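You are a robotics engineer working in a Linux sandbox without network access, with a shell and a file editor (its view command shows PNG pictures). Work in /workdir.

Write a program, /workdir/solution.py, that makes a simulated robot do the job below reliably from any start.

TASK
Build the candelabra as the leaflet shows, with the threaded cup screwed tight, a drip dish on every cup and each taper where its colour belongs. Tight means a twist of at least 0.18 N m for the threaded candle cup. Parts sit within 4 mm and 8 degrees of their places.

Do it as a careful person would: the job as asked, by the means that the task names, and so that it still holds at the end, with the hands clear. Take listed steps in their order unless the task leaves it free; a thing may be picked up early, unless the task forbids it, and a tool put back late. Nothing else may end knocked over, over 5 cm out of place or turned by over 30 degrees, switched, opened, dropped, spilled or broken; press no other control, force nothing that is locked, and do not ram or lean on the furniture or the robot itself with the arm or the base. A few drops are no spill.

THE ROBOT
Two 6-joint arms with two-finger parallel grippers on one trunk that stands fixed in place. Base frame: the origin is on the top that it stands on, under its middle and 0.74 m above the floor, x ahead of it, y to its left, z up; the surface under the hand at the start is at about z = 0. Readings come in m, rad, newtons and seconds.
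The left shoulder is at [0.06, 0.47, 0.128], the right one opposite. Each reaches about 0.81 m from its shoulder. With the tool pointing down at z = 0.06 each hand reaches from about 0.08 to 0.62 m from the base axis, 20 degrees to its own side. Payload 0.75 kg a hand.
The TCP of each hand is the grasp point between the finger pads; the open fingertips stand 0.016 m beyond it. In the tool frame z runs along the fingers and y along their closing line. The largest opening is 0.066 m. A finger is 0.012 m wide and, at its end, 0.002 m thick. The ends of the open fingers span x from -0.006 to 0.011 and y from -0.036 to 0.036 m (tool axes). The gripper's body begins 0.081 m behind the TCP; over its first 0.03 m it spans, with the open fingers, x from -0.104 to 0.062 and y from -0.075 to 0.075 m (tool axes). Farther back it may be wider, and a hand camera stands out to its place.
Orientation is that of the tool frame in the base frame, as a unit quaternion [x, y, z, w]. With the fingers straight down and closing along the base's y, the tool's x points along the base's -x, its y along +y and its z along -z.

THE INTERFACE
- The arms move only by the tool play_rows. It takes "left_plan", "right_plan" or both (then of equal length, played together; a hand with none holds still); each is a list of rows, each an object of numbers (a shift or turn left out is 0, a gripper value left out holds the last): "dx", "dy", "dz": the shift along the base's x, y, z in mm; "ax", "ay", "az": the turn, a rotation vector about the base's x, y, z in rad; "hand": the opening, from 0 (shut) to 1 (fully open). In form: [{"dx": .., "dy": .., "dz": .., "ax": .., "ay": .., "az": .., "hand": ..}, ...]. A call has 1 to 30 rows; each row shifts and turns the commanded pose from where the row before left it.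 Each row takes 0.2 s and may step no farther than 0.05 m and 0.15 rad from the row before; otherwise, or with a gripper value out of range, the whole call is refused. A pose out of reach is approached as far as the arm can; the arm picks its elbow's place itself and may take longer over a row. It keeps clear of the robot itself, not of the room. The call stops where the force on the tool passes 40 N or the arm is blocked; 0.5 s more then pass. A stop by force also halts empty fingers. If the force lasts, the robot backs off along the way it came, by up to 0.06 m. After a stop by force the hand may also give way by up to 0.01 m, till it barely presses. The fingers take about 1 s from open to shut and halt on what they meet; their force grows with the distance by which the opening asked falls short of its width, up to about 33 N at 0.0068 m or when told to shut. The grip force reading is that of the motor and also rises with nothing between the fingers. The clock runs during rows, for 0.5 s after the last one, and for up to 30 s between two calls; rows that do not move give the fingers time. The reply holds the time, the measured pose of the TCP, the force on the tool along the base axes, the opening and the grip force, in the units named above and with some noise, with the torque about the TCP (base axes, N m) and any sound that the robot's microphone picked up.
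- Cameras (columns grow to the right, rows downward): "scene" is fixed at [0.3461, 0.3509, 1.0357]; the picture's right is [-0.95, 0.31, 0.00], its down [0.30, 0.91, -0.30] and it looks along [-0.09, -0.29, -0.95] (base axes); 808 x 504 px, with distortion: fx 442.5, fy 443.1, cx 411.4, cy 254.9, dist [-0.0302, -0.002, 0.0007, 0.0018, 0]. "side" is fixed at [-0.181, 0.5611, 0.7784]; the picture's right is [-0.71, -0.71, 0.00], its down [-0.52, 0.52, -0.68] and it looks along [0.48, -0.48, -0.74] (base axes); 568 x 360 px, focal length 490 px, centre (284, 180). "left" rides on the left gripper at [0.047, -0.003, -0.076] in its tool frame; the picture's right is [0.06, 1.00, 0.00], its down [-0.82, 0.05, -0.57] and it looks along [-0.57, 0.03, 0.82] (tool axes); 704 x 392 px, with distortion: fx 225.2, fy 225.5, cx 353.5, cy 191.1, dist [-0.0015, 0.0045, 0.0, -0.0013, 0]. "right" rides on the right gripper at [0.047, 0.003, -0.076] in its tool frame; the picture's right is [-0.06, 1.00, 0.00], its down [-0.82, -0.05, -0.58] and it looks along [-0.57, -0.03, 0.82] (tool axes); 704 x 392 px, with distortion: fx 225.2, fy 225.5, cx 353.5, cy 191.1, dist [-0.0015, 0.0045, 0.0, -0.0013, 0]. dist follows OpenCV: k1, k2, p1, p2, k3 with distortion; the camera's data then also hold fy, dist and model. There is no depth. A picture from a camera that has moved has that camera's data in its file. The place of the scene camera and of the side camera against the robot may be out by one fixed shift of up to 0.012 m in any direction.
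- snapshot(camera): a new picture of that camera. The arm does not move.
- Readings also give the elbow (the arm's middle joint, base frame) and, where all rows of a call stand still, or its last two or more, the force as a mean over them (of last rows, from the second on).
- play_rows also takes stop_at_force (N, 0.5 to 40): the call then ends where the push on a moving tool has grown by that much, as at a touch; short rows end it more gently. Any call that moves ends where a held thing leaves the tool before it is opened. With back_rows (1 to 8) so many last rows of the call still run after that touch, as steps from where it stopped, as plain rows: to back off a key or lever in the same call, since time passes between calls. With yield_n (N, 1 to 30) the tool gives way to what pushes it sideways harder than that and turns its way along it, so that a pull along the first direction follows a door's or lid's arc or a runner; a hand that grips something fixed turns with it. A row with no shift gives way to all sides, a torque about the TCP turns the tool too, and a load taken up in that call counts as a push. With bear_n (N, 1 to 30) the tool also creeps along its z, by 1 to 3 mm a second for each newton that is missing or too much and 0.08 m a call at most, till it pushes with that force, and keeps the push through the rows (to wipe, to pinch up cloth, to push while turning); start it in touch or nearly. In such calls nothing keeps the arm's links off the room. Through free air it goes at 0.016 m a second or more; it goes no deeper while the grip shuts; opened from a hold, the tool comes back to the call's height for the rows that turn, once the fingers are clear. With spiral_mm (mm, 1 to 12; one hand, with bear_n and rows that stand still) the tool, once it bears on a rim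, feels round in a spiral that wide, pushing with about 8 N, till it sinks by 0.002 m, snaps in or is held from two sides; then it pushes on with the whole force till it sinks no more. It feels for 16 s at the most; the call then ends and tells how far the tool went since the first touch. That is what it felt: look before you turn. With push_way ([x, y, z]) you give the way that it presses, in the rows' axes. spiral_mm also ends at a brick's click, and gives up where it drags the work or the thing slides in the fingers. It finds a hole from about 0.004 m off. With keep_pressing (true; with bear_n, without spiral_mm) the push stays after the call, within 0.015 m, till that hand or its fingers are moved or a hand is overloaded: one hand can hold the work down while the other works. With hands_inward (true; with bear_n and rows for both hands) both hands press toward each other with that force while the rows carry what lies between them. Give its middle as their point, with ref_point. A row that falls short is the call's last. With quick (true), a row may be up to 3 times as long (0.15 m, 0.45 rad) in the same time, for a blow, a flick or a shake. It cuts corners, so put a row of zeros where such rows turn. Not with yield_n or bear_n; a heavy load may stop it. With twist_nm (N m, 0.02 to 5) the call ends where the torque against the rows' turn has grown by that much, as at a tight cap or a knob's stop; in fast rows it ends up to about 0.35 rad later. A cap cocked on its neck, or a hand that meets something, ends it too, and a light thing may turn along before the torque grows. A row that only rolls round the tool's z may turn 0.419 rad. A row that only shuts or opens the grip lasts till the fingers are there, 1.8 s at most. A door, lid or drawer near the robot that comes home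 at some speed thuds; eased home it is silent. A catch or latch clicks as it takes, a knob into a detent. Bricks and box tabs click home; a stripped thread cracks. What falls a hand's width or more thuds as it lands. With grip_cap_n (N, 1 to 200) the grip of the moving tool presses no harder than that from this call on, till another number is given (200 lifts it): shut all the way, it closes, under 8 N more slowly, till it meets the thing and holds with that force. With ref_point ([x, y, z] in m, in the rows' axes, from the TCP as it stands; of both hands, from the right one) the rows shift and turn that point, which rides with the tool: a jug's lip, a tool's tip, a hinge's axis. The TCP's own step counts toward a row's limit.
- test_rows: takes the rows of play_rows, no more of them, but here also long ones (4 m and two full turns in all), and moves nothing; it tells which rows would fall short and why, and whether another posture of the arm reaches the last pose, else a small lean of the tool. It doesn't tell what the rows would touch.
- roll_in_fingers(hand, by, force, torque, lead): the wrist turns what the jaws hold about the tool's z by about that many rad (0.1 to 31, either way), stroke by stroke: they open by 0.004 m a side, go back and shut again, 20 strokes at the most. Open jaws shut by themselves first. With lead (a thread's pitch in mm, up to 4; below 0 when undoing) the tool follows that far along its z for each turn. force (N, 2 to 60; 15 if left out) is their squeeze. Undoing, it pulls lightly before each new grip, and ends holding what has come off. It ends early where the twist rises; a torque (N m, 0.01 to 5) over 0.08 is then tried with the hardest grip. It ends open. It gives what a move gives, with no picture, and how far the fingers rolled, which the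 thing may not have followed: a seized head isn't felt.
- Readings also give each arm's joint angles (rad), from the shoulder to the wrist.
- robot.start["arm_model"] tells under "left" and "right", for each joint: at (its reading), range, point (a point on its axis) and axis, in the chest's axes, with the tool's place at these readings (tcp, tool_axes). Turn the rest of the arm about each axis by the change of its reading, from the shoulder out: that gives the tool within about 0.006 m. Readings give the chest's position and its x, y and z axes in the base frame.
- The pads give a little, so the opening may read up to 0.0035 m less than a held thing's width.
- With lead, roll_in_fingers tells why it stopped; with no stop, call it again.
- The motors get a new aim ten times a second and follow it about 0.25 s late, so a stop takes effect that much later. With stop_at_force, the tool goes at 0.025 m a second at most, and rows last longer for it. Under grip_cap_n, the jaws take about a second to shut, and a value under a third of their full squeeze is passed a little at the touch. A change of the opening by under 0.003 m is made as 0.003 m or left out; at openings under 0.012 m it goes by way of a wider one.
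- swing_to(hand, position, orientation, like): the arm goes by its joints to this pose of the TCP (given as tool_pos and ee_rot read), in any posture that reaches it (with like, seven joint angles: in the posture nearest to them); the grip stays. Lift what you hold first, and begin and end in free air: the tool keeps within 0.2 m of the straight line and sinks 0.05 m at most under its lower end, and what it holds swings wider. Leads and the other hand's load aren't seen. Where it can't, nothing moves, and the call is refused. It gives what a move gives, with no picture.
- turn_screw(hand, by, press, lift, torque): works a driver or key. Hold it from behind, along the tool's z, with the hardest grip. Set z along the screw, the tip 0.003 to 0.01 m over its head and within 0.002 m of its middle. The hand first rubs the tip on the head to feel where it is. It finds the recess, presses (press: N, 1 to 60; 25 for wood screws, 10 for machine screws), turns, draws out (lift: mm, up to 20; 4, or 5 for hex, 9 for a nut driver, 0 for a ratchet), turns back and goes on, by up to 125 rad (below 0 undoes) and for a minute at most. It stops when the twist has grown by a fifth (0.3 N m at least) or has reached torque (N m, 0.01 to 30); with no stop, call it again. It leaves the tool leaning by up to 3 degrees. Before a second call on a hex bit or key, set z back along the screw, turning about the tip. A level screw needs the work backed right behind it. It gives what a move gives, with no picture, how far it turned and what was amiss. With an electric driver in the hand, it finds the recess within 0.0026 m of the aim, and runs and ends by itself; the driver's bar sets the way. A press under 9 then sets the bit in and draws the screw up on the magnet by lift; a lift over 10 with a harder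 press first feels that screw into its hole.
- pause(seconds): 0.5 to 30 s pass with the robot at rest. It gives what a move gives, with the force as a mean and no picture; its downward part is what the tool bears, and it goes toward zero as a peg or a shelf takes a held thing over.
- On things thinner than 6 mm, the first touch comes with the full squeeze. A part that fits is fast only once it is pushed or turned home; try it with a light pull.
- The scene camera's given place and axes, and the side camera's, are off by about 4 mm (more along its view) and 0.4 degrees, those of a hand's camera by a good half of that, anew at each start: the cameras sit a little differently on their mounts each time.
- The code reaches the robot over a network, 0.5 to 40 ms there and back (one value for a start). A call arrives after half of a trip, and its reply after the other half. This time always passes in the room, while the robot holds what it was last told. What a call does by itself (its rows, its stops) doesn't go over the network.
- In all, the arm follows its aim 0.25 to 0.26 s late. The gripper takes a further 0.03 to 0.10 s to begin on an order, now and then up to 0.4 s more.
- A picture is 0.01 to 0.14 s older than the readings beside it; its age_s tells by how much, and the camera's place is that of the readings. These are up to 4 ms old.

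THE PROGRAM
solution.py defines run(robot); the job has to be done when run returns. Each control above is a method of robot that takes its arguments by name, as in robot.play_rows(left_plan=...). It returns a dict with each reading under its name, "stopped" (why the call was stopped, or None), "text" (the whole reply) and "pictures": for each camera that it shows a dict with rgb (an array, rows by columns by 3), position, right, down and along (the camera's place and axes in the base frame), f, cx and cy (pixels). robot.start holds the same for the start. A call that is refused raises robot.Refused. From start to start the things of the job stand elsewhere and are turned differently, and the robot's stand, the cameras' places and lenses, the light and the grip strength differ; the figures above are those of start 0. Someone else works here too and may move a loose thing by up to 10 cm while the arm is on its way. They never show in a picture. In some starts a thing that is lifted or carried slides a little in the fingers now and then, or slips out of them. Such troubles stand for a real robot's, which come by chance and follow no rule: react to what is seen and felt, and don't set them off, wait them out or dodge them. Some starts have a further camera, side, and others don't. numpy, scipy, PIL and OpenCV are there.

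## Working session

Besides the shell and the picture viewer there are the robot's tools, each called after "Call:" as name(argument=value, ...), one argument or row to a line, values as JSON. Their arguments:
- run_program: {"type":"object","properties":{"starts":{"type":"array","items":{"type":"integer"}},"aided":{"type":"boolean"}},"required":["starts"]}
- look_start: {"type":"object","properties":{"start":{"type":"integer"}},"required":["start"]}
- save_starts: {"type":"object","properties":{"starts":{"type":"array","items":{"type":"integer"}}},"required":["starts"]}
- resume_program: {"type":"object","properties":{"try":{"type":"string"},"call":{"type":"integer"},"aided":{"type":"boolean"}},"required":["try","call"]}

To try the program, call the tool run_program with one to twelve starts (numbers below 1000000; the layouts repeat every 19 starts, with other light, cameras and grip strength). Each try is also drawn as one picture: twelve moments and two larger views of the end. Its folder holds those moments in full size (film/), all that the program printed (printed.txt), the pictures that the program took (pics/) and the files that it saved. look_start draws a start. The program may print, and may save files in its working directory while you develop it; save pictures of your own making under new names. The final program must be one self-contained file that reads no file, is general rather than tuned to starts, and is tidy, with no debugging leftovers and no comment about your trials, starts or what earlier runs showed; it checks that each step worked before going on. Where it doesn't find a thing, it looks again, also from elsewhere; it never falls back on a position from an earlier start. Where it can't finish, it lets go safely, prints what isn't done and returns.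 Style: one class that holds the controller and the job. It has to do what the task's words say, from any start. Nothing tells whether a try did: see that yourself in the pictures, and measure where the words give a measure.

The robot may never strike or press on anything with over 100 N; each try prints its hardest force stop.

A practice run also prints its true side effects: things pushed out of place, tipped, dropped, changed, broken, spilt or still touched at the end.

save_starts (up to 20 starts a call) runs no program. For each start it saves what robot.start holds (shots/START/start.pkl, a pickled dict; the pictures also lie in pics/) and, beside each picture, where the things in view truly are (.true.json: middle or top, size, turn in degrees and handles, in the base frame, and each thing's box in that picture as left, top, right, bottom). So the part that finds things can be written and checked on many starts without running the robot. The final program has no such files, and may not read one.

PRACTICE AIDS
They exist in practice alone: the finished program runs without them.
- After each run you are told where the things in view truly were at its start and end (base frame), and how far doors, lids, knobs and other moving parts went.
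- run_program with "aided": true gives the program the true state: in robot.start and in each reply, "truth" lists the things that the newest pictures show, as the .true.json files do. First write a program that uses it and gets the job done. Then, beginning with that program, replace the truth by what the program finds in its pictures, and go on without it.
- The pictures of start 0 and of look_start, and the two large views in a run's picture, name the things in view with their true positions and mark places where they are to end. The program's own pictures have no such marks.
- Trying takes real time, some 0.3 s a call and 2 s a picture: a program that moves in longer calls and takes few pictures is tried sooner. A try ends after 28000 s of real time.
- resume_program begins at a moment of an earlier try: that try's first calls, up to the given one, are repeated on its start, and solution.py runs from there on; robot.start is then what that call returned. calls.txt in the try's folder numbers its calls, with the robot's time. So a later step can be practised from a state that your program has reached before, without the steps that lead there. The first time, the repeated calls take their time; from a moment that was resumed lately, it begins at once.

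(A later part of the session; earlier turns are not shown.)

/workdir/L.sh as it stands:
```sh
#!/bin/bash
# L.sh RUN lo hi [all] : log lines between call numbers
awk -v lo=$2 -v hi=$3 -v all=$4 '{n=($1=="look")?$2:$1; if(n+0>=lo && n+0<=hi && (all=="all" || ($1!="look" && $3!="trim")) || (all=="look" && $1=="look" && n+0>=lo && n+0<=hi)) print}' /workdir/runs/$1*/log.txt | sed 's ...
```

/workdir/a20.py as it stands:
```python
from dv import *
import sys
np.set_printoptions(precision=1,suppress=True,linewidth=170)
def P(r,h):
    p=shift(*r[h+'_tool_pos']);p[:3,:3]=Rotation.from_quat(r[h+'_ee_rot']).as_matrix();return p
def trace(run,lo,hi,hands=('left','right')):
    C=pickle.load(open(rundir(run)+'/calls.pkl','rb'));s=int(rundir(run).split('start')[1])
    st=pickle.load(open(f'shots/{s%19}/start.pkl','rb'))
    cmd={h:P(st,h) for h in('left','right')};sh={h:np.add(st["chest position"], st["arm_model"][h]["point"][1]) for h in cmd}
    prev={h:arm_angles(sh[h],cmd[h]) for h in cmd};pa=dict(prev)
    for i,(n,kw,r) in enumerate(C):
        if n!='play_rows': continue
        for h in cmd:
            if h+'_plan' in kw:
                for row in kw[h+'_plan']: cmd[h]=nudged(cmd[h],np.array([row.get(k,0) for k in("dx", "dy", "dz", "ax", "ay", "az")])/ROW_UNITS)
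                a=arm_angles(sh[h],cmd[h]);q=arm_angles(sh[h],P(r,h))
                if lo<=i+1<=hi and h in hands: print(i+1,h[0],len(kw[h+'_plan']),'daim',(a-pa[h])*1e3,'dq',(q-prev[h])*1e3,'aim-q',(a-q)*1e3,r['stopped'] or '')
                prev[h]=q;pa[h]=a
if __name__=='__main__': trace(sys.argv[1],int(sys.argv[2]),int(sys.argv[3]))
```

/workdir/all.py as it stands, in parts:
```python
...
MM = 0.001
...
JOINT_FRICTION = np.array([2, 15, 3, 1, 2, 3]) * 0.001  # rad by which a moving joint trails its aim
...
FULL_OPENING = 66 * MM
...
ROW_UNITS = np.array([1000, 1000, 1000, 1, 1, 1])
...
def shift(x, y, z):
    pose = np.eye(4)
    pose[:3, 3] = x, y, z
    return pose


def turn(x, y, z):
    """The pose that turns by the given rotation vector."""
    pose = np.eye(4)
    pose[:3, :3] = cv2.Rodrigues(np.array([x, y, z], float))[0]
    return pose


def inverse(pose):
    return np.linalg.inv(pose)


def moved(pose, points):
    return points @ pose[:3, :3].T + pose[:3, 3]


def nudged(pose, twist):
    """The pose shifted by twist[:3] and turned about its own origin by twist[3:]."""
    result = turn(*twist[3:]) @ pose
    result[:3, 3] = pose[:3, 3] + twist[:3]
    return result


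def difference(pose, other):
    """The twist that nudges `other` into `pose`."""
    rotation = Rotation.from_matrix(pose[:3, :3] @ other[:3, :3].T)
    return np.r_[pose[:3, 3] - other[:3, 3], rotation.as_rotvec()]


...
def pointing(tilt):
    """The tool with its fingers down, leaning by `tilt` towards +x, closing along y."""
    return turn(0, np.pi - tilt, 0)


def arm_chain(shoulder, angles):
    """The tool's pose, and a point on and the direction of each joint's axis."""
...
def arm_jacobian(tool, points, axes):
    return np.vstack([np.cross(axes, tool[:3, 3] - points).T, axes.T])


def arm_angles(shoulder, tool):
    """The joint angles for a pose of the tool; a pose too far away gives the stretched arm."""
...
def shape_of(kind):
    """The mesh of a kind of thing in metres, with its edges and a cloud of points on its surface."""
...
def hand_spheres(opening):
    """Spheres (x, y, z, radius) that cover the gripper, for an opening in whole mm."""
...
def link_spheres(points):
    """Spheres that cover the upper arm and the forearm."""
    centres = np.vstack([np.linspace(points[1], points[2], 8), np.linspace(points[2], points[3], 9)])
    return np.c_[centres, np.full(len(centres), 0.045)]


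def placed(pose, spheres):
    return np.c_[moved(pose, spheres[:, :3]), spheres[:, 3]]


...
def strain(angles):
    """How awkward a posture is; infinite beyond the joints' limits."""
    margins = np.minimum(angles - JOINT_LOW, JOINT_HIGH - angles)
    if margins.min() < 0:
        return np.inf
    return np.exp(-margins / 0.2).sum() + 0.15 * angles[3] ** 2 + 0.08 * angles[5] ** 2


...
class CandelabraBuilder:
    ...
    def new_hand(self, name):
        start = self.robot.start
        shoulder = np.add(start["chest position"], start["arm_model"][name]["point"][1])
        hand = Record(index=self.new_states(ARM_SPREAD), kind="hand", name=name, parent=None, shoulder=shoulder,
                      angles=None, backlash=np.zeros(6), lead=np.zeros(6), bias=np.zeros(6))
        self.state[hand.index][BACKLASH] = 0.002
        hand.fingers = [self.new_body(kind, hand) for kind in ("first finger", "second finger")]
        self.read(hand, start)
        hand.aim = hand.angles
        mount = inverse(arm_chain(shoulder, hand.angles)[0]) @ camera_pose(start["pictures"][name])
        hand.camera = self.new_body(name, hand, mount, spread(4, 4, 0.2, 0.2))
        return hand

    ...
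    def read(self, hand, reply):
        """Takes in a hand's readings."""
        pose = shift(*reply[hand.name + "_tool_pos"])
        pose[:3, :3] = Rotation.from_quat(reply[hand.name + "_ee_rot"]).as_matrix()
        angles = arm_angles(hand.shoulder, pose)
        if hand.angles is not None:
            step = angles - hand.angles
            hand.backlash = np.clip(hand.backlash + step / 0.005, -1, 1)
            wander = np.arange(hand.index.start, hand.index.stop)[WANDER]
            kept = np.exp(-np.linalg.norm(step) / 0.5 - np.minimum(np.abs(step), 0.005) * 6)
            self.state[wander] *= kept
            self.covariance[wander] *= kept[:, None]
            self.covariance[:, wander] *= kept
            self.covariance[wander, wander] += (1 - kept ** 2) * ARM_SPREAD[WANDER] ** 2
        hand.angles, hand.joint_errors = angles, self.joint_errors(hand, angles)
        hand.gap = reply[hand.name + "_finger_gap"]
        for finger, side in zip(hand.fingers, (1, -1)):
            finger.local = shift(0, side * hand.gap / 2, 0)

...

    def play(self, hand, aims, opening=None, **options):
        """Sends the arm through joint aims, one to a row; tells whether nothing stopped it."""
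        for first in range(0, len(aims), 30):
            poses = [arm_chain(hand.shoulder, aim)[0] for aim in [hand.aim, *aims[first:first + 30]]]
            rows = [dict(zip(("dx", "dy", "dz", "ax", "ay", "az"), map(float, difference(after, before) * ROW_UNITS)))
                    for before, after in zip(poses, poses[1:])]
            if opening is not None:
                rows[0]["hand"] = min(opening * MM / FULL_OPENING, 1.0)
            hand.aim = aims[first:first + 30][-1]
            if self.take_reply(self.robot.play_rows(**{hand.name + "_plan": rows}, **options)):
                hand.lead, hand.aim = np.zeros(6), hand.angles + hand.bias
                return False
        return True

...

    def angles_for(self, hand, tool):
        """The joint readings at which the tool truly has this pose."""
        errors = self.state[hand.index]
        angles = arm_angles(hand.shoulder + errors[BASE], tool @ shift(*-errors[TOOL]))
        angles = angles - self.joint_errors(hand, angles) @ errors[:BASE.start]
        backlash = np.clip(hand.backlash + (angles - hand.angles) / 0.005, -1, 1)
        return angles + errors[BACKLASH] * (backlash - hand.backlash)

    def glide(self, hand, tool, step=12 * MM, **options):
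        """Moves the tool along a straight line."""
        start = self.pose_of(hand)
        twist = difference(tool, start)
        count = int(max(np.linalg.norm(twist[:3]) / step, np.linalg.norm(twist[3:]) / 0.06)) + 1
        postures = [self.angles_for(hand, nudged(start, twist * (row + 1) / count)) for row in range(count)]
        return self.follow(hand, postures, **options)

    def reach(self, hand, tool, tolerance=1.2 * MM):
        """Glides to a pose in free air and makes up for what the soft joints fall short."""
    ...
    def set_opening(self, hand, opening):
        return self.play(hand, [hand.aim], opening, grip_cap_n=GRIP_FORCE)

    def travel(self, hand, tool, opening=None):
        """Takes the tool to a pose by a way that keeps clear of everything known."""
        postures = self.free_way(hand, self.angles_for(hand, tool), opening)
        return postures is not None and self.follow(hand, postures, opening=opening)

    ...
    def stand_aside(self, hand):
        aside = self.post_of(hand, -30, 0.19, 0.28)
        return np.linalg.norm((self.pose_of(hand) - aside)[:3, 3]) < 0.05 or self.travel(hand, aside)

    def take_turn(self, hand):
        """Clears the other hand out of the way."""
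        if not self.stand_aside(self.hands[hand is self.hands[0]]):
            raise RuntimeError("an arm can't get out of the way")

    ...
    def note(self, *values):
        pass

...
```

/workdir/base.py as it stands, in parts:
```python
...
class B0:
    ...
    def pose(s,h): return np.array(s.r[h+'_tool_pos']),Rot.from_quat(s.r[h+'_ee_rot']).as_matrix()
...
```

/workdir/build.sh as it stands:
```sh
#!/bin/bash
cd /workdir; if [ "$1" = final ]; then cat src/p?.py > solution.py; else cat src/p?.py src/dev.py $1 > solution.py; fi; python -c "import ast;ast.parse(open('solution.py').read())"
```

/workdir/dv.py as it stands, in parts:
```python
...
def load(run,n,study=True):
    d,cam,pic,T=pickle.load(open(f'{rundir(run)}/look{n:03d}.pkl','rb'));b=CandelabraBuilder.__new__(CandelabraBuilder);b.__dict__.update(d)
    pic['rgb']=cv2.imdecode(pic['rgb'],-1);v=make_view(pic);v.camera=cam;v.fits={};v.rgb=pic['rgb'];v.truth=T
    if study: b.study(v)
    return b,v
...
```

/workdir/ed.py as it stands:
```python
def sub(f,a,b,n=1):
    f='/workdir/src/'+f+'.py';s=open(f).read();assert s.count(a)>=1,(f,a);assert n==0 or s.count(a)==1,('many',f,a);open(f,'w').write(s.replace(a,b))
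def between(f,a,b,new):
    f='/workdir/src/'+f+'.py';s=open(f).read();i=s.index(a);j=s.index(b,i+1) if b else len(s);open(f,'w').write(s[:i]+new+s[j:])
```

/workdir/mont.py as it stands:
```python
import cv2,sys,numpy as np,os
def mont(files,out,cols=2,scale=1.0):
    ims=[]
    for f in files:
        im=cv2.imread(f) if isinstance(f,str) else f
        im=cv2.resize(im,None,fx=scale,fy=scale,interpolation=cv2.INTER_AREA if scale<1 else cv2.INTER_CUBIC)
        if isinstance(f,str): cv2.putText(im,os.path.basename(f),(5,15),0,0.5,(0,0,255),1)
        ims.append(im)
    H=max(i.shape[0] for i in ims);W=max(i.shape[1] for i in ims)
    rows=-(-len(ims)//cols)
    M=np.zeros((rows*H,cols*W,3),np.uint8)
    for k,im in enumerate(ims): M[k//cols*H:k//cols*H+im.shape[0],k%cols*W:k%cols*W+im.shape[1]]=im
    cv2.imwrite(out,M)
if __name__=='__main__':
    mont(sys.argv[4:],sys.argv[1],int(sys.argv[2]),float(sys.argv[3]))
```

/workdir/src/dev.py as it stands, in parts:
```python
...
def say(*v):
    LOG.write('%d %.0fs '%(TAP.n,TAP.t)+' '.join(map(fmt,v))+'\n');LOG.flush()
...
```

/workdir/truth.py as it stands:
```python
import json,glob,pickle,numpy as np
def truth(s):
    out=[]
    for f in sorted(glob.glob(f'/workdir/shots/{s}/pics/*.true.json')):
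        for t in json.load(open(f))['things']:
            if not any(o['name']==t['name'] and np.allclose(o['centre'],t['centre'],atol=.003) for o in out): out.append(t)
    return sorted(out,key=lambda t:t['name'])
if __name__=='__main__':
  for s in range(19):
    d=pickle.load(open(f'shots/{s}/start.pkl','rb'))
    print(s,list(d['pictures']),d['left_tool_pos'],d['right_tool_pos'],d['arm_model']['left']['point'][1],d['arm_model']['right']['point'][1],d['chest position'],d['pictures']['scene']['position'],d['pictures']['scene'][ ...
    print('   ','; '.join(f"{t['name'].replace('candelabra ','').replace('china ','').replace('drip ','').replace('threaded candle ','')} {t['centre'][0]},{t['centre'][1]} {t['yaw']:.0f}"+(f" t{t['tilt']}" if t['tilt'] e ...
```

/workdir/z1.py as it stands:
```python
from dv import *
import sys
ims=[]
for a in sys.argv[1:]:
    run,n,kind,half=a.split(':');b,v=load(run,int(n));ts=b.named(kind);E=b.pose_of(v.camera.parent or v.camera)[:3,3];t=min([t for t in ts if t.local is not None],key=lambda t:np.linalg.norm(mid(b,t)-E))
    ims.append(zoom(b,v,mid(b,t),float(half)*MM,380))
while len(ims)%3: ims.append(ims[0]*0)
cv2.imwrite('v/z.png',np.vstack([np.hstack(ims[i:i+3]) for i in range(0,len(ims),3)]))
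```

```bash
cd /workdir
python a20.py 012_start10 277 290 | sed 's/  */ /g' | cut -c1-190; python - <<'EOF'
import pickle
C=pickle.load(open('/workdir/runs/012_start10/calls.pkl','rb'))
for i in range(277,287):
    n,kw,r=C[i]
    if n=='play_rows':
        h='left';print(i+1,r[h+'_tool_pos'],r[h+'_joint angles'],[l[:200] for l in r['text'].split('\n') if ':' not in l[:24] and 'allow' not in l])
EOF
./L.sh 012_start10 1 38 look | cut -c1-150 | tail -12
```

```text
277 l 1 daim [0. 0. 0. 0. 0. 0.] dq [-0.9 0.2 2.9 1.8 -2. -1.2] aim-q [ -7.5 27.6 -30.8 13.1 6.5 -8.5] 
278 l 7 daim [ 0. -121.4 -45.2 15.9 125. 65.8] dq [ 0.1 -71.7 -51. 8.6 126.8 61.6] aim-q [ -7.6 -22.1 -25. 20.5 4.6 -4.3] 
280 l 28 daim [ -851.2 166.2 -342.9 -878.1 -1172.6 45.4] dq [-742.1 16.9 -361.2 -785.9 -855.8 31.5] aim-q [-116.6 127.2 -6.7 -71.7 -312.2 9.6] 
282 l 12 daim [-107.5 178.9 69.6 -165.9 -417.2 109. ] dq [-0.8 -0.8 2.1 1. -3.9 -1.6] aim-q [-223.3 307. 60.8 -238.5 -725.5 120.2] 
283 l 12 daim [ -106.6 179.7 73.5 2974.7 -187.4 -3031. ] dq [-0.6 0.2 1.3 0.1 -1.6 -0.1] aim-q [ -329.3 486.4 133. 2736.1 -911.3 -2910.7] 
284 l 12 daim [-106. 179.5 72.3 -166.9 411.8 110.7] dq [ 0.2 1.7 22.7 -1.6 -11.3 8.3] aim-q [ -435.4 664.2 182.6 2570.8 -488.2 -2808.3] 
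285 l 12 daim [-106.2 177.7 49.5 -165.3 400.5 102.4] dq [ -0.2 -0.4 25.5 9.2 -10.2 -2.1] aim-q [ -541.4 842.4 206.6 2396.2 -77.6 -2703.8] 
286 l 30 daim [ -99.2 173.9 39.1 -174.2 386.5 111.7] dq [ 0.1 -11.6 68.6 14.2 -34.3 0.3] aim-q [ -640.7 1027.9 177.1 2207.9 343.1 -2592.3] 
287 l 2 daim [ -6.7 17.1 -6.8 -16.2 22.1 11.8] dq [-0.1 -0.6 0.7 0. -0.2 -0.1] aim-q [ -647.3 1045.5 169.6 2191.7 365.4 -2580.4] 
278 [0.4356, 0.3224, 0.0811] [0.597, 0.675, 0.0, 1.272, -0.485, 1.885, -0.6] []
280 [0.1569, -0.1595, 0.1445] [1.339, 0.693, 0.0, 0.909, 0.298, 1.03, -0.63] ["left hand out of reach, approached as far as the arm can: row 25 (row 25: the arm would meet the robot's body; short by 0.025 m and 0.052 rad)"]
282 [0.1567, -0.1598, 0.1445] [1.339, 0.693, 0.0, 0.908, 0.298, 1.03, -0.63] ["left hand out of reach, approached as far as the arm can: row 2 (row 2: the arm would meet the robot's body; short by 0.011 m and 0.017 rad)"]
283 [0.1564, -0.1599, 0.144] [1.34, 0.693, 0.0, 0.909, 0.298, 1.028, -0.63] ["left hand out of reach, approached as far as the arm can: row 2 (row 2: the arm would meet the robot's body; short by 0.008 m and 0.017 rad)"]
284 [0.1561, -0.1578, 0.135] [1.34, 0.693, 0.0, 0.937, 0.3, 1.011, -0.637] ["left hand out of reach, approached as far as the arm can: row 2 (row 2: the arm would meet the robot's body; short by 0.007 m and 0.017 rad)"]
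285 [0.157, -0.1544, 0.1257] [1.34, 0.693, 0.0, 0.963, 0.293, 1.002, -0.639] ["left hand out of reach, approached as far as the arm can: row 2 (row 2: the arm would meet the robot's body; short by 0.009 m and 0.017 rad)"]
286 [0.1585, -0.1459, 0.1085] [1.34, 0.682, 0.0, 1.03, 0.278, 0.969, -0.637] ["left hand out of reach, approached as far as the arm can: row 5 (row 5: the arm would meet the robot's body; short by 0.004 m and 0.017 rad)"]
287 [0.1584, -0.1458, 0.1086] [1.34, 0.681, 0.0, 1.031, 0.278, 0.969, -0.637] ["left hand out of reach, approached as far as the arm can: row 1 (row 1: the arm would meet the robot's body; short by 0.004 m and 0.017 rad)"]
 look 7 left: lea+100 foo+90 lon+91 sho+75 cup+79 bea+98 col+76 MISSING taper
 look 9 left: foo+84 lon+97 sho+90 cup+82 col+67 tap+100 tap+95 tap+98 tap+100 rac+78 dis+74 dis+74 dis+81 dis+71 MISSING taper
 look 12 right: foo+99 tap+88 tap+72 rac+63 dis+70 dis+82 dis!40 dis!47 MISSING taper
 look 14 right: foo+87 lon+89 sho+88 tap+99 tap+95 rac+79 dis+79 dis+79 dis+75 dis+70 MISSING taper
 look 18 left: foo+87 tap+94 tap+98 tap+95 tap+100 rac+69 dis+73 dis+92 dis+58 pos+90 MISSING taper
 look 23 right: lea!52 foo+87 lon+84 sho+75 cup+73 tap+75 tap+82 rac+64 dis+79 dis+75 pos+73 MISSING taper
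 look 28 scene: lea+100 foo+89 lon+89 sho+85 cup!43 tap+88 tap+69 tap+62 tap+77 rac!55 dis+100 dis+100 dis+91 dis+100 dis+100 pos+75 MISSING taper
 look 29 side: lea+95 foo+86 lon+66 sho!50 tap+100 tap+100 tap+100 tap+100 rac+87 MISSING taper
 look 31 left: lea+100 foo+90 lon+92 sho+78 cup+77 bea+100 col+77 MISSING taper
 look 33 left: foo+83 lon+96 sho+88 cup+85 col+63 tap+95 tap+96 tap+98 tap+95 rac+77 dis+80 dis+71 dis+94 dis+75 pos+78 MISSING taper
 look 36 right: foo+87 tap+89 tap+69 rac+63 dis+72 dis+83 dis!37 MISSING taper
 look 38 right: foo+88 lon+88 sho+91 tap+99 tap+90 rac+85 dis+72 dis+78 dis+76 dis+75 pos+90 MISSING taper
```

```bash
cd /workdir && cat > m3.py <<'EOF'
def MAIN(b):
    out=[];rng=np.random.default_rng(0)
    for h in b.hands: b.stand_aside(h)
    for h in b.hands:
        sg=np.sign(h.shoulder[1]);b.travel(h,shift(.36,.05*sg,.28)@turn(0,0,-sg*1.)@pointing(.3));cur=arm_chain(h.shoulder,h.aim)[0];n=0
        while n<260:
            P=shift(rng.uniform(0,.25),sg*rng.uniform(-.25,.3),rng.uniform(.01,.3))@turn(0,0,rng.uniform(-3.2,3.2))@pointing(rng.uniform(-.3,.9))
            q=arm_angles(h.shoulder,P)
            if strain(q)>3: continue
            poses=[arm_chain(h.shoulder,x)[0] for x in np.linspace(h.aim,q,13)]
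            rows=[dict(zip(("dx", "dy", "dz", "ax", "ay", "az"), map(float, difference(after, before) * ROW_UNITS))) for before,after in zip(poses,poses[1:])]
            try: r=b.robot.test_rows(**{h.name+'_plan':rows})
            except b.robot.Refused as e: say(e);continue
            n+=1;out.append((h.name,h.shoulder,h.aim,q,r['text']))
        b.stand_aside(h)
    pickle.dump(out,open('out.pkl','wb'))
EOF
./build.sh m3.py
```

```text
(no output)
```

Call:
run_program(
  starts=[10],
  aided=true,
)

```text
start 10: the program ran to its end; ended at 65 s after 531 calls; force stops 0; side effects: none; picture: runs/015_start10/film.png
truly, at the start (base frame, m): candelabra foot middle [0.282, -0.007, 0.085], turned -20.0 degrees; long candelabra arm middle [0.369, 0.199, 0.023], turned -11.0 degrees; china bead middle [0.407, 0.449, 0.012], turned 153.0 degrees; short candelabra arm middle [0.119, 0.177, 0.023], turned 107.0 degrees; china collar middle [0.273, 0.34, 0.005], turned 166.0 degrees; drip dish middle [0.53, -0.045, 0.006], turned 118.0 degrees; blue taper middle [0.42, -0.069, 0.068], turned -2.0 degrees; drip dish middle [0.112, -0.007, 0.006], turned -27.0 degrees; blue taper middle [0.414, -0.225, 0.068], turned -2.0 degrees; drip dish middle [0.132, -0.099, 0.006], turned 119.0 degrees; pink taper middle [0.413, -0.277, 0.068], turned -2.0 degrees; drip dish middle [0.439, 0.058, 0.006], turned 36.0 degrees; pink taper middle [0.418, -0.121, 0.068], turned -2.0 degrees; drip dish middle [0.485, -0.381, 0.006], turned -173.0 degrees; cream taper middle [0.416, -0.173, 0.068], turned -2.0 degrees; threaded candle cup middle [0.424, 0.34, 0.019], turned 112.0 degrees
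truly, at the end (base frame, m): candelabra foot middle [0.282, -0.007, 0.085], turned -20.0 degrees; long candelabra arm middle [0.369, 0.199, 0.023], turned -11.0 degrees; china bead middle [0.407, 0.449, 0.012], turned 153.0 degrees; short candelabra arm middle [0.119, 0.177, 0.023], turned 107.0 degrees; china collar middle [0.273, 0.34, 0.005], turned 166.0 degrees; drip dish middle [0.53, -0.045, 0.006], turned 118.0 degrees; blue taper middle [0.42, -0.069, 0.068], turned -2.0 degrees; drip dish middle [0.112, -0.007, 0.006], turned -27.0 degrees; blue taper middle [0.414, -0.225, 0.068], turned -2.0 degrees; drip dish middle [0.132, -0.099, 0.006], turned 119.0 degrees; pink taper middle [0.413, -0.277, 0.068], turned -2.0 degrees; drip dish middle [0.439, 0.058, 0.006], turned 36.0 degrees; pink taper middle [0.418, -0.121, 0.068], turned -2.0 degrees; drip dish middle [0.485, -0.381, 0.006], turned -173.0 degrees; cream taper middle [0.416, -0.173, 0.068], turned -2.0 degrees; threaded candle cup middle [0.424, 0.34, 0.019], turned 112.0 degrees
```

```bash
cd /workdir && cat > a26.py <<'EOF'
from dv import *
import re,collections
O=pickle.load(open('runs/015_start10/out.pkl','rb'))
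print(collections.Counter(re.sub(r'[-\d.]+','#',o[4])[:110] for o in O).most_common(6))
trunk=cKDTree(shape_of('trunk').cloud);R=[]
for name,sh,a,q,txt in O:
    bad='body' in txt;m=re.search(r'row (\d+): the arm would meet',txt);k=int(m.group(1)) if m else 12
    if not bad and 'every row' not in txt: continue
    Q=np.linspace(a,q,13);res=[]
    for x in ([Q[k]] if bad else Q):
        T,p,_=arm_chain(sh,x);hs=placed(T,hand_spheres(66));ls=link_spheres(p)
        res.append([(trunk.query(S[:,:3])[0]-S[:,3]).min() for S in(hs,ls)]+[*T[:3,3],*p[3]])
    res=np.array(res);R.append([bad,*res[res[:,:2].min(1).argmin()]])
R=np.array(R);c=R[:,1:3].min(1)
for lo in np.arange(-.04,.16,.01): s=(c>=lo)&(c<lo+.01);print('%.0f: %d of %d'%(lo*1e3,R[s,0].sum(),s.sum()),end='; ')
print();B=R[R[:,0]>0];print(B[np.argsort(-B[:,1:3].min(1))][:12,1:]*1e3)
pickle.dump(R,open('v/R.pkl','wb'))
EOF
python a26.py
```

```text
[('every row is in reach', 218), ("right hand would fall short: row #, #, #, #, # (row #: the arm would meet the robot's body; short by # m and #", 33), ("left hand would fall short: row #, #, #, # (row #: the arm would meet the robot's body; short by # m and # rad", 29), ("right hand would fall short: row #, #, #, #, #, # (row #: the arm would meet the robot's body; short by # m an", 26), ("left hand would fall short: row #, #, #, #, #, # (row #: the arm would meet the robot's body; short by # m and", 23), ("left hand would fall short: row #, #, #, #, #, #, # (row #: the arm would meet the robot's body; short by # m ", 23)]
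-40: 0 of 0; -30: 0 of 0; -20: 0 of 0; -10: 0 of 0; 0: 2 of 3; 10: 4 of 4; 20: 0 of 0; 30: 5 of 6; 40: 7 of 9; 50: 13 of 17; 60: 6 of 8; 70: 23 of 32; 80: 24 of 27; 90: 36 of 47; 100: 38 of 47; 110: 27 of 38; 120: 37 of 51; 130: 26 of 39; 140: 20 of 31; 150: 17 of 32; 
[[ 232.3   268.23  211.29 -242.67  275.57   91.57 -288.61  429.05]
 [ 189.55  204.97  218.18  190.86  249.29  114.64  188.77  420.39]
 [ 187.91  240.32  110.29 -233.68  224.2   108.2  -243.12  423.96]
 [ 183.99  249.2   128.19  261.01   29.16  103.06  296.69  224.34]
 [ 174.09  181.63  252.97   13.91  265.15  156.11   39.44  438.25]
 [ 172.54  268.82  111.05 -169.74  292.27   97.88 -278.59  459.54]
 [ 171.27  233.25  132.52 -210.47  202.07  107.02 -241.19  398.04]
 [ 168.38  214.18  140.9   173.84  277.43  116.86  179.51  475.9 ]
 [ 173.3   168.3   254.34  127.88  279.06  137.98   65.32  429.22]
 [ 170.81  167.73  265.35   19.13  238.4   160.73   -0.37  407.73]
 [ 166.66  178.98  236.04  -30.39  249.51  160.76  -19.04  434.45]
 [ 166.59  285.78   72.6  -191.8   227.67   87.98 -320.83  379.7 ]]
```

```bash
cd /workdir && cat > a26.py <<'EOF'
from dv import *
import re,collections
O=pickle.load(open('runs/015_start10/out.pkl','rb'))
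print([o[4] for o in O if 'body' in o[4]][:2])
def pts(sh,x):
    T,p,_=arm_chain(sh,x);hs=placed(T,hand_spheres(66));return np.vstack([hs[hs[:,3]>0],hs[::8],link_spheres(p)])[:,:3]
free=[];bad=[]
for name,sh,a,q,txt in O:
    m=re.search(r'short: row (\d+)',txt);k=int(m.group(1)) if m else 13
    Q=np.linspace(a,q,13)
    for x in Q[max(1,k-4):k]: free.append(pts(sh,x))
    if 'body' in txt: bad.append(pts(sh,Q[k]))
F=np.vstack(free);tr=cKDTree(F);im=np.full((700,1400,3),255,np.uint8)
def draw(p,c,r):
    for x,y,z in p: cv2.circle(im,(int(350-y*1000),int(500-x*1000)),r,c,-1);cv2.circle(im,(int(900+x*1000),int(680-z*1000)),r,c,-1)
draw(F[::3],(200,230,200),1)
for p in bad:
    d=tr.query(p)[0];draw(p[[d.argmax()]],(0,0,255) if d.max()>.015 else (255,150,0),3)
draw(shape_of('trunk').cloud,(0,0,0),1)
cv2.imwrite('v/z.png',im)
EOF
python a26.py; python mont.py v/y.png 2 1 shots/10/pics/*side*.png shots/2/pics/*scene*.png
```

```text
["left hand would fall short: row 9, 10, 11, 12 (row 9: the arm would meet the robot's body; short by 0.007 m and 0.087 rad; no clear posture reaches the last pose from here; it does with the tool turned by [-0.14, 0.506, 0.0] rad about the base axes)", "left hand would fall short: row 7, 8, 9, 10, 11, 12 (row 7: the arm would meet the robot's body; short by 0.032 m and 0.017 rad; no clear posture reaches the last pose from here; it does with the tool turned by [-0.14, 0.489, -0.122] rad about the base axes)"]
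```

View /workdir/v/z.png

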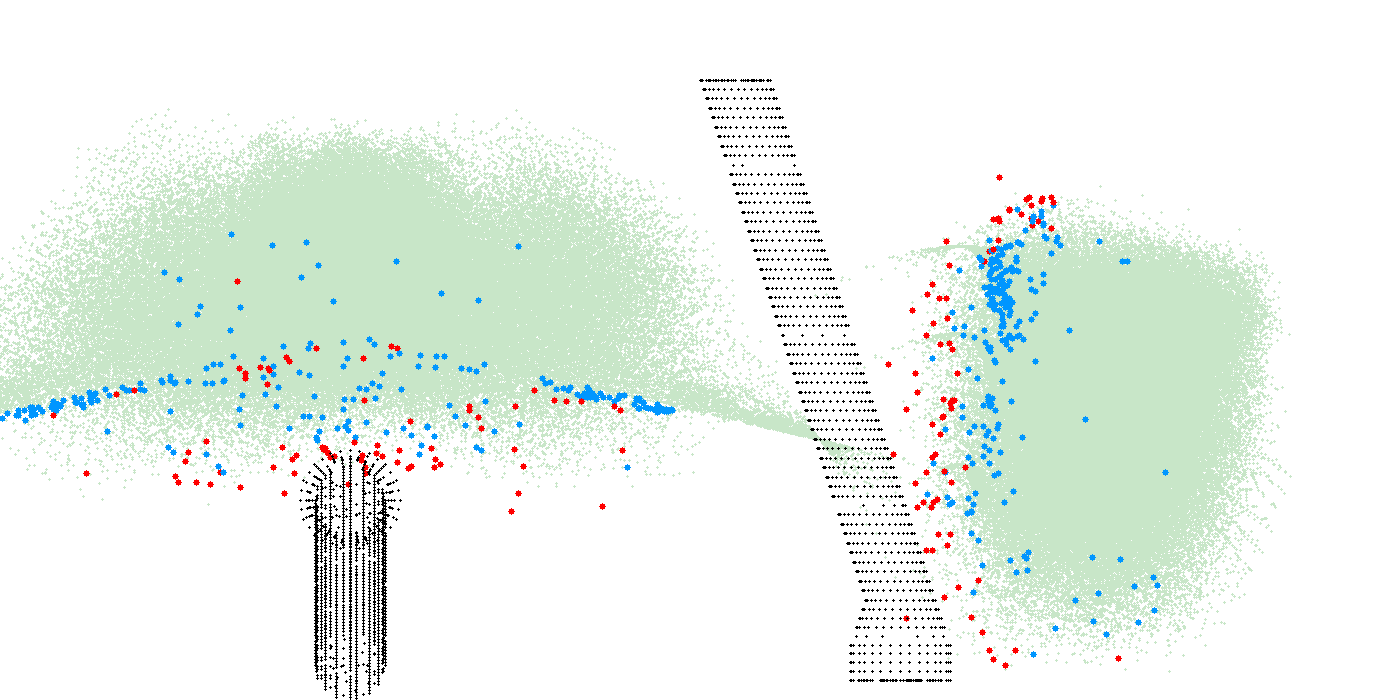

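```bash
cd /workdir && cat > a26.py <<'EOF'
from dv import *
import re
O=pickle.load(open('runs/015_start10/out.pkl','rb'))
def feat(sh,x):
    T,p,_=arm_chain(sh,x);f=np.linspace(p[2],p[3],40);h=np.linspace(p[3],T[:3,3],20);r=lambda s:np.hypot(s[:,0],s[:,1])
    return [r(f).min(),f[r(f).argmin(),2],r(h).min(),h[r(h).argmin(),2],np.hypot(*T[:2,3]),T[2,3],x[0]]
G=[];B=[]
for name,sh,a,q,txt in O:
    m=re.search(r'short: row (\d+)',txt);k=int(m.group(1)) if m else 13;Q=np.linspace(a,q,13)
    G+=[feat(sh,x) for x in Q[1:k]]
    if 'body' in txt: B.append(feat(sh,Q[k]))
G=np.array(G)*1e3;B=np.array(B)*1e3;np.set_printoptions(precision=0)
print('good forearm',G[np.argsort(G[:,0])][:6]);print('good hand',G[np.argsort(G[:,2])][:6])
print(np.histogram(B[:,0],np.arange(100,220,5))[0]);print(np.histogram(G[:,0],np.arange(100,220,5))[0])
X=B[B[:,0]>152];print(len(X));print(X[np.argsort(-X[:,2])][:14])
EOF
python a26.py
```

```text
good forearm [[  159.   403.   159.   403.   190.   208.  1356.]
 [  161.   457.   145.   265.   145.   265. -1352.]
 [  161.   449.   160.   292.   160.   250. -1352.]
 [  162.   338.   168.   333.   207.   139.  1350.]
 [  162.   423.   148.   238.   148.   238.  1350.]
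 [  162.   423.   163.   425.   246.   251.  1349.]]
good hand [[  182.   231.    61.    76.    61.    76. -1344.]
 [  216.   289.    62.   162.    62.   162. -1238.]
 [  222.   303.    76.   167.    76.   167. -1215.]
 [  172.   376.    78.   217.    78.   217. -1325.]
 [  188.   251.    78.    94.    78.    94. -1306.]
 [  195.   174.    83.    18.    83.    18. -1296.]]
[ 0  0  0  0  0  0  3 10 20 42 47 61 33 20 10  7  6  6  4  1  8  3  3]
[  0   0   0   0   0   0   0   0   0   0   0   1  17  45  65  60  81  74  80 103  99  91 119]
211
[[  303.   429.   302.   405.   322.   276.  1398.]
 [  314.   224.   291.    29.   291.    29. -1327.]
 [  270.   314.   259.   118.   259.   118.  1361.]
 [  266.   424.   258.   224.   258.   224.  1361.]
 [  264.   398.   249.   202.   249.   202.  1368.]
 [  248.   351.   242.   151.   242.   151. -1372.]
 [  321.   259.   239.    80.   239.    80. -1395.]
 [  233.   312.   233.   312.   238.   112.  1356.]
 [  221.   420.   221.   420.   290.   249. -1379.]
 [  219.   434.   218.   267.   218.   236.  1398.]
 [  214.   280.   214.   280.   231.    83.  1378.]
 [  214.   476.   214.   476.   224.   277. -1378.]
 [  333.   380.   205.   228.   205.   228.  1385.]
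 [  295.   460.   203.   292.   203.   292.  1375.]]
```

```bash
cd /workdir && cat >> a26.py <<'EOF'
print('----');X=B[np.abs(B[:,6])<1345];print(len(X));print(X[np.argsort(np.abs(X[:,6]))][:25]);print(np.sort(np.abs(G[:,6]))[-40::4])
EOF
python a26.py | sed -n '/----/,$p'
```

```text
----
9
[[  314.   224.   291.    29.   291.    29. -1327.]
 [  185.   341.   175.   141.   175.   141.  1337.]
 [  171.   488.   164.   289.   164.   289. -1340.]
 [  165.   282.   168.   273.   176.    73. -1341.]
 [  165.   253.   174.   230.   233.    66. -1341.]
 [  169.   345.   169.   345.   245.   160. -1342.]
 [  167.   475.   167.   475.   175.   275. -1343.]
 [  170.   371.   137.   175.   137.   175. -1344.]
 [  164.   403.   178.   424.   210.   230.  1344.]]
[1343. 1344. 1345. 1347. 1348. 1348. 1349. 1350. 1351. 1353.]
```

```bash
cd /workdir
python - <<'EOF'
from ed import *
sub('p4',"        hand.aim = hand.angles\n","        hand.command = hand.reading\n")
between('p4','        pose = shift(*reply[hand.name + "_tool_pos"])','        if hand.angles is not None:','''        hand.reading = shift(*reply[hand.name + "_tool_pos"])
        hand.reading[:3, :3] = Rotation.from_quat(reply[hand.name + "_ee_rot"]).as_matrix()
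        angles = np.array(reply[hand.name + "_joint angles"])[[0, 1, 3, 4, 5, 6]] * hand.senses
        tool, points, axes = arm_chain(hand.shoulder, angles)
        weights = np.array([12, 12, 12, 1.4, 1.4, 1.4])
        jacobian = arm_jacobian(tool, points, axes) * weights[:, None]
        angles += np.linalg.solve(jacobian.T @ jacobian + np.eye(6), jacobian.T @ (weights * difference(hand.reading, tool)))
''')
sub('p4','''                      angles=None, backlash''','''                      senses=np.array([-1, 1, 1, -1, 1, -1]) if name == "left" else np.ones(6), angles=None,
                      backlash''')
between('p5','    def play(','    def angles_for(','''    def play(self, hand, poses, opening=None, **options):
        """Commands the tool through poses; tells whether nothing stopped it."""
        twists = []
        for before, after in zip([hand.command, *poses], poses):
            twist = difference(after, before)
            count = int(max(np.linalg.norm(twist[:3]) / 0.048, np.linalg.norm(twist[3:]) / 0.14)) + 1
            twists += [twist / count] * count
        rows = [dict(zip(("dx", "dy", "dz", "ax", "ay", "az"), map(float, twist * ROW_UNITS))) for twist in twists]
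        if opening is not None:
            rows[0]["hand"] = min(opening * MM / FULL_OPENING, 1.0)
        for first in range(0, len(rows), 30):
            if not self.accept(hand, self.robot.play_rows(**{hand.name + "_plan": rows[first:first + 30]}, **options)):
                return False
        hand.command = poses[-1]
        return True

    def accept(self, hand, reply):
        """Takes in the reply to a hand's move; tells whether the move went as commanded."""
        for each in self.hands:
            self.read(each, reply)
        if reply["stopped"] or "out of reach" in reply["text"]:
            self.note("accept", reply["stopped"], reply["text"][-200:])
            hand.command = hand.reading
            return False
        return True

    def follow(self, hand, postures, touching=False, **options):
        """Moves through joint readings, leading each joint by its friction."""
        aims = []
        for before, after in zip([hand.angles, *postures], postures):
            hand.lead = np.where(np.abs(after - before) > 0.0004, JOINT_FRICTION * np.sign(after - before), hand.lead)
            aims += [angles + hand.bias + hand.lead for angles in ([after] if aims else [before, after])]
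        arrived = self.play(hand, [arm_chain(hand.shoulder, aim)[0] for aim in aims], **options)
        if arrived and not touching:
            hand.bias = np.clip(aims[-1] - hand.lead - hand.angles, -0.08, 0.08)
        return arrived

''')
sub('p5','self.play(hand, [hand.aim], opening','self.play(hand, [hand.command], opening')
EOF
cat > m3.py <<'EOF'
def MAIN(b):
    rng=np.random.default_rng(0);out=[]
    for h,P,lever in((b.hands[0],shift(.3,.03,.25)@turn(0,0,-1.1)@pointing(.5),.085),(b.hands[1],shift(.3,-.12,.24)@turn(0,0,.4)@pointing(.4),.085)):
        b.take_turn(h);b.travel(h,shift(0,0,.03)@P);b.reach(h,shift(0,0,.012)@P);b.glide(h,P)
        loc=moved(inverse(h.reading),h.reading[:3,3]-[0,0,lever]);tip=lambda:moved(h.reading,loc);g0=tip()
        for mode in 'ABCD':
            for rep in range(2):
                goal=g0+rng.uniform(-2,2,3)*MM*[1,1,0];errs=[]
                for k in range(5):
                    e=goal-tip();F=shift(*e*(1 if mode!='D' or k==0 else .6))@h.command;q=arm_angles(h.shoulder,F);J=arm_jacobian(*arm_chain(h.shoulder,q))
                    if mode in'AD':
                        d=np.linalg.solve(J,[0,0,-1,0,0,0]);sg=np.where(d>-.05,1,-1);sg[1]=1;back=arm_chain(h.shoulder,q-sg*np.array([9,44,20,14,16,12])*1e-3)[0]
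                        b.play(h,[back,back,nudged(F,difference(back,F)*.4),F,F])
                    elif mode=='B':
                        t=J[:3,0]/np.linalg.norm(J[:3,0]);back=shift(*(t*3*MM+[0,0,8*MM]))@F;b.play(h,[back,back,nudged(F,difference(back,F)*.4),F,F])
                    else: b.play(h,[F,F])
                    errs.append(tip()-goal)
                F=h.command;t0=tip();dr=[]
                for dz in(3,8): b.play(h,[shift(0,0,-(dz-1.5)*MM)@F,shift(0,0,-dz*MM)@F]);dr.append(tip()-t0)
                b.play(h,[shift(0,0,.008)@F]*2+[F,F])
                u=(t0-h.shoulder)*[1,1,0];u/=np.linalg.norm(u);R=np.array([u,np.cross([0,0,1],u),[0,0,1]])
                say(h.name,mode,' '.join('(%.1f %.1f %.1f)'%tuple(R@e*1e3) for e in errs),'down',' '.join('(%.1f %.1f %.1f)'%tuple(R@e*1e3) for e in dr))
EOF
./build.sh m3.py
```

```text
(no output)
```

Call:
run_program(
  starts=[3],
  aided=true,
)

```text
start 3: the program ran to its end; ended at 189 s after 141 calls; force stops 0; side effects: none; picture: runs/016_start3/film.png
truly, at the start (base frame, m): candelabra foot middle [0.297, 0.002, 0.085], turned 3.0 degrees; long candelabra arm middle [0.179, 0.248, 0.023], turned 90.0 degrees; china bead middle [0.28, 0.169, 0.012], turned 37.0 degrees; short candelabra arm middle [0.285, 0.327, 0.023], turned 58.0 degrees; china collar middle [0.421, 0.433, 0.005], turned 78.0 degrees; drip dish middle [0.48, 0.027, 0.006], turned 74.0 degrees; blue taper middle [0.42, -0.071, 0.068], turned 0.0 degrees; drip dish middle [0.312, -0.201, 0.006], turned -159.0 degrees; blue taper middle [0.42, -0.227, 0.068], turned 0.0 degrees; drip dish middle [0.594, -0.148, 0.006], turned -112.0 degrees; pink taper middle [0.42, -0.279, 0.068], turned 0.0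 degrees; drip dish middle [0.143, -0.089, 0.006], turned -4.0 degrees; pink taper middle [0.42, -0.123, 0.068], turned 0.0 degrees; drip dish middle [0.508, -0.122, 0.006], turned 144.0 degrees; cream taper middle [0.42, -0.175, 0.068], turned 0.0 degrees; threaded candle cup middle [0.412, 0.289, 0.019], turned 72.0 degrees
truly, at the end (base frame, m): candelabra foot middle [0.297, 0.002, 0.085], turned 3.0 degrees; long candelabra arm middle [0.179, 0.248, 0.023], turned 90.0 degrees; china bead middle [0.28, 0.169, 0.012], turned 37.0 degrees; short candelabra arm middle [0.285, 0.327, 0.023], turned 58.0 degrees; china collar middle [0.421, 0.433, 0.005], turned 78.0 degrees; drip dish middle [0.48, 0.027, 0.006], turned 74.0 degrees; blue taper middle [0.42, -0.071, 0.068], turned 0.0 degrees; drip dish middle [0.312, -0.201, 0.006], turned -159.0 degrees; blue taper middle [0.42, -0.227, 0.068], turned 0.0 degrees; drip dish middle [0.594, -0.148, 0.006], turned -112.0 degrees; pink taper middle [0.42, -0.279, 0.068], turned 0.0 degrees; drip dish middle [0.143, -0.089, 0.006], turned -4.0 degrees; pink taper middle [0.42, -0.123, 0.068], turned 0.0 degrees; drip dish middle [0.508, -0.122, 0.006], turned 144.0 degrees; cream taper middle [0.42, -0.175, 0.068], turned 0.0 degrees; threaded candle cup middle [0.412, 0.289, 0.019], turned 72.0 degrees
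```

```bash
cd /workdir && cat runs/016*/log.txt | cut -d' ' -f3-
```

```text
left A (0.9 -0.7 1.6) (0.5 -1.3 1.5) (1.1 1.2 -0.6) (-1.0 0.7 -5.5) (-0.6 -0.3 5.0) down (0.2 0.6 -2.1) (0.1 0.6 -9.3)
left A (0.5 -2.9 1.3) (0.9 0.3 -2.3) (-0.2 -0.1 1.3) (-0.8 0.4 -0.6) (-2.3 1.3 -0.2) down (1.2 -0.0 -1.4) (1.0 0.1 -6.7)
left B (0.7 2.0 -0.2) (0.1 -0.9 -1.8) (0.2 0.3 -0.2) (-0.3 -0.2 -0.3) (-0.4 0.1 -1.8) down (0.6 0.1 -0.9) (0.3 -0.1 -6.5)
left B (0.0 0.4 0.7) (0.2 -0.8 -0.7) (0.1 0.9 -0.2) (-0.4 -1.0 -0.4) (-0.5 1.0 0.0) down (0.4 -0.0 -3.1) (0.5 -0.4 -7.3)
left C (-1.8 -0.5 -1.0) (-0.0 -0.6 -2.3) (1.0 -0.8 0.2) (1.0 -0.7 0.2) (0.9 1.2 -0.2) down (-1.3 -0.1 -4.6) (-1.2 0.7 -10.0)
left C (1.8 1.0 -5.8) (-1.7 -0.4 -7.2) (-0.3 -0.5 2.4) (-0.2 -0.3 2.7) (1.0 -0.4 3.2) down (0.5 0.2 -2.9) (0.6 0.2 -7.9)
left D (-0.6 -2.0 10.8) (0.4 -3.0 3.6) (-0.6 -0.0 1.5) (0.2 2.1 2.3) (-1.8 -0.3 -2.7) down (0.2 0.4 -2.6) (0.4 0.6 -8.3)
left D (0.9 0.1 1.2) (-0.6 -1.0 -1.0) (-1.3 -0.3 -0.6) (0.8 -1.5 -0.5) (-0.4 0.2 1.3) down (-0.5 0.4 -3.5) (0.1 1.4 -8.5)
right A (-0.1 -2.1 12.7) (0.4 0.3 -0.7) (-2.3 1.2 0.6) (1.2 -0.8 -0.2) (-0.2 0.3 -1.5) down (0.1 -0.1 -2.2) (0.2 0.7 -6.9)
right A (2.9 0.1 1.5) (-1.0 -1.1 -2.0) (-1.0 1.2 2.3) (0.4 1.8 -0.2) (-0.9 -0.4 0.9) down (0.8 0.1 -2.0) (1.3 0.3 -7.4)
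right B (1.1 0.3 -1.2) (-0.8 0.3 -3.5) (1.5 -1.1 2.4) (-1.3 0.7 -3.6) (0.1 0.6 2.0) down (0.3 -0.1 -2.0) (-0.7 -0.5 -7.9)
right B (0.2 0.9 0.3) (0.0 -0.4 -0.5) (0.4 -0.4 -0.2) (-0.3 0.8 -1.9) (0.0 -1.8 -0.2) down (-1.2 -0.0 -3.7) (-1.1 0.2 -8.5)
right C (-1.2 0.6 0.1) (-1.1 0.7 0.1) (-0.5 0.5 -1.7) (0.5 0.4 -0.2) (0.9 -0.5 0.0) down (0.6 -0.8 -0.3) (1.9 -0.3 -2.5)
right C (1.2 -0.7 -2.9) (0.7 0.5 -3.7) (-2.4 0.1 -4.0) (-1.0 -0.2 1.9) (-0.6 -0.3 2.3) down (1.6 0.2 0.4) (2.9 0.9 -3.1)
right D (-0.3 -0.5 6.6) (1.9 -1.0 4.3) (0.0 -0.3 2.2) (-0.5 -0.1 -1.6) (-0.5 0.5 -0.6) down (0.5 0.3 -2.3) (0.9 0.9 -8.2)
right D (-0.8 -0.8 1.2) (0.6 -1.1 -1.3) (-0.4 -0.6 -0.7) (-1.7 0.2 0.1) (-0.4 -0.3 0.6) down (1.5 0.3 -3.3) (2.0 0.3 -7.4)
real 198 cpu 1
```

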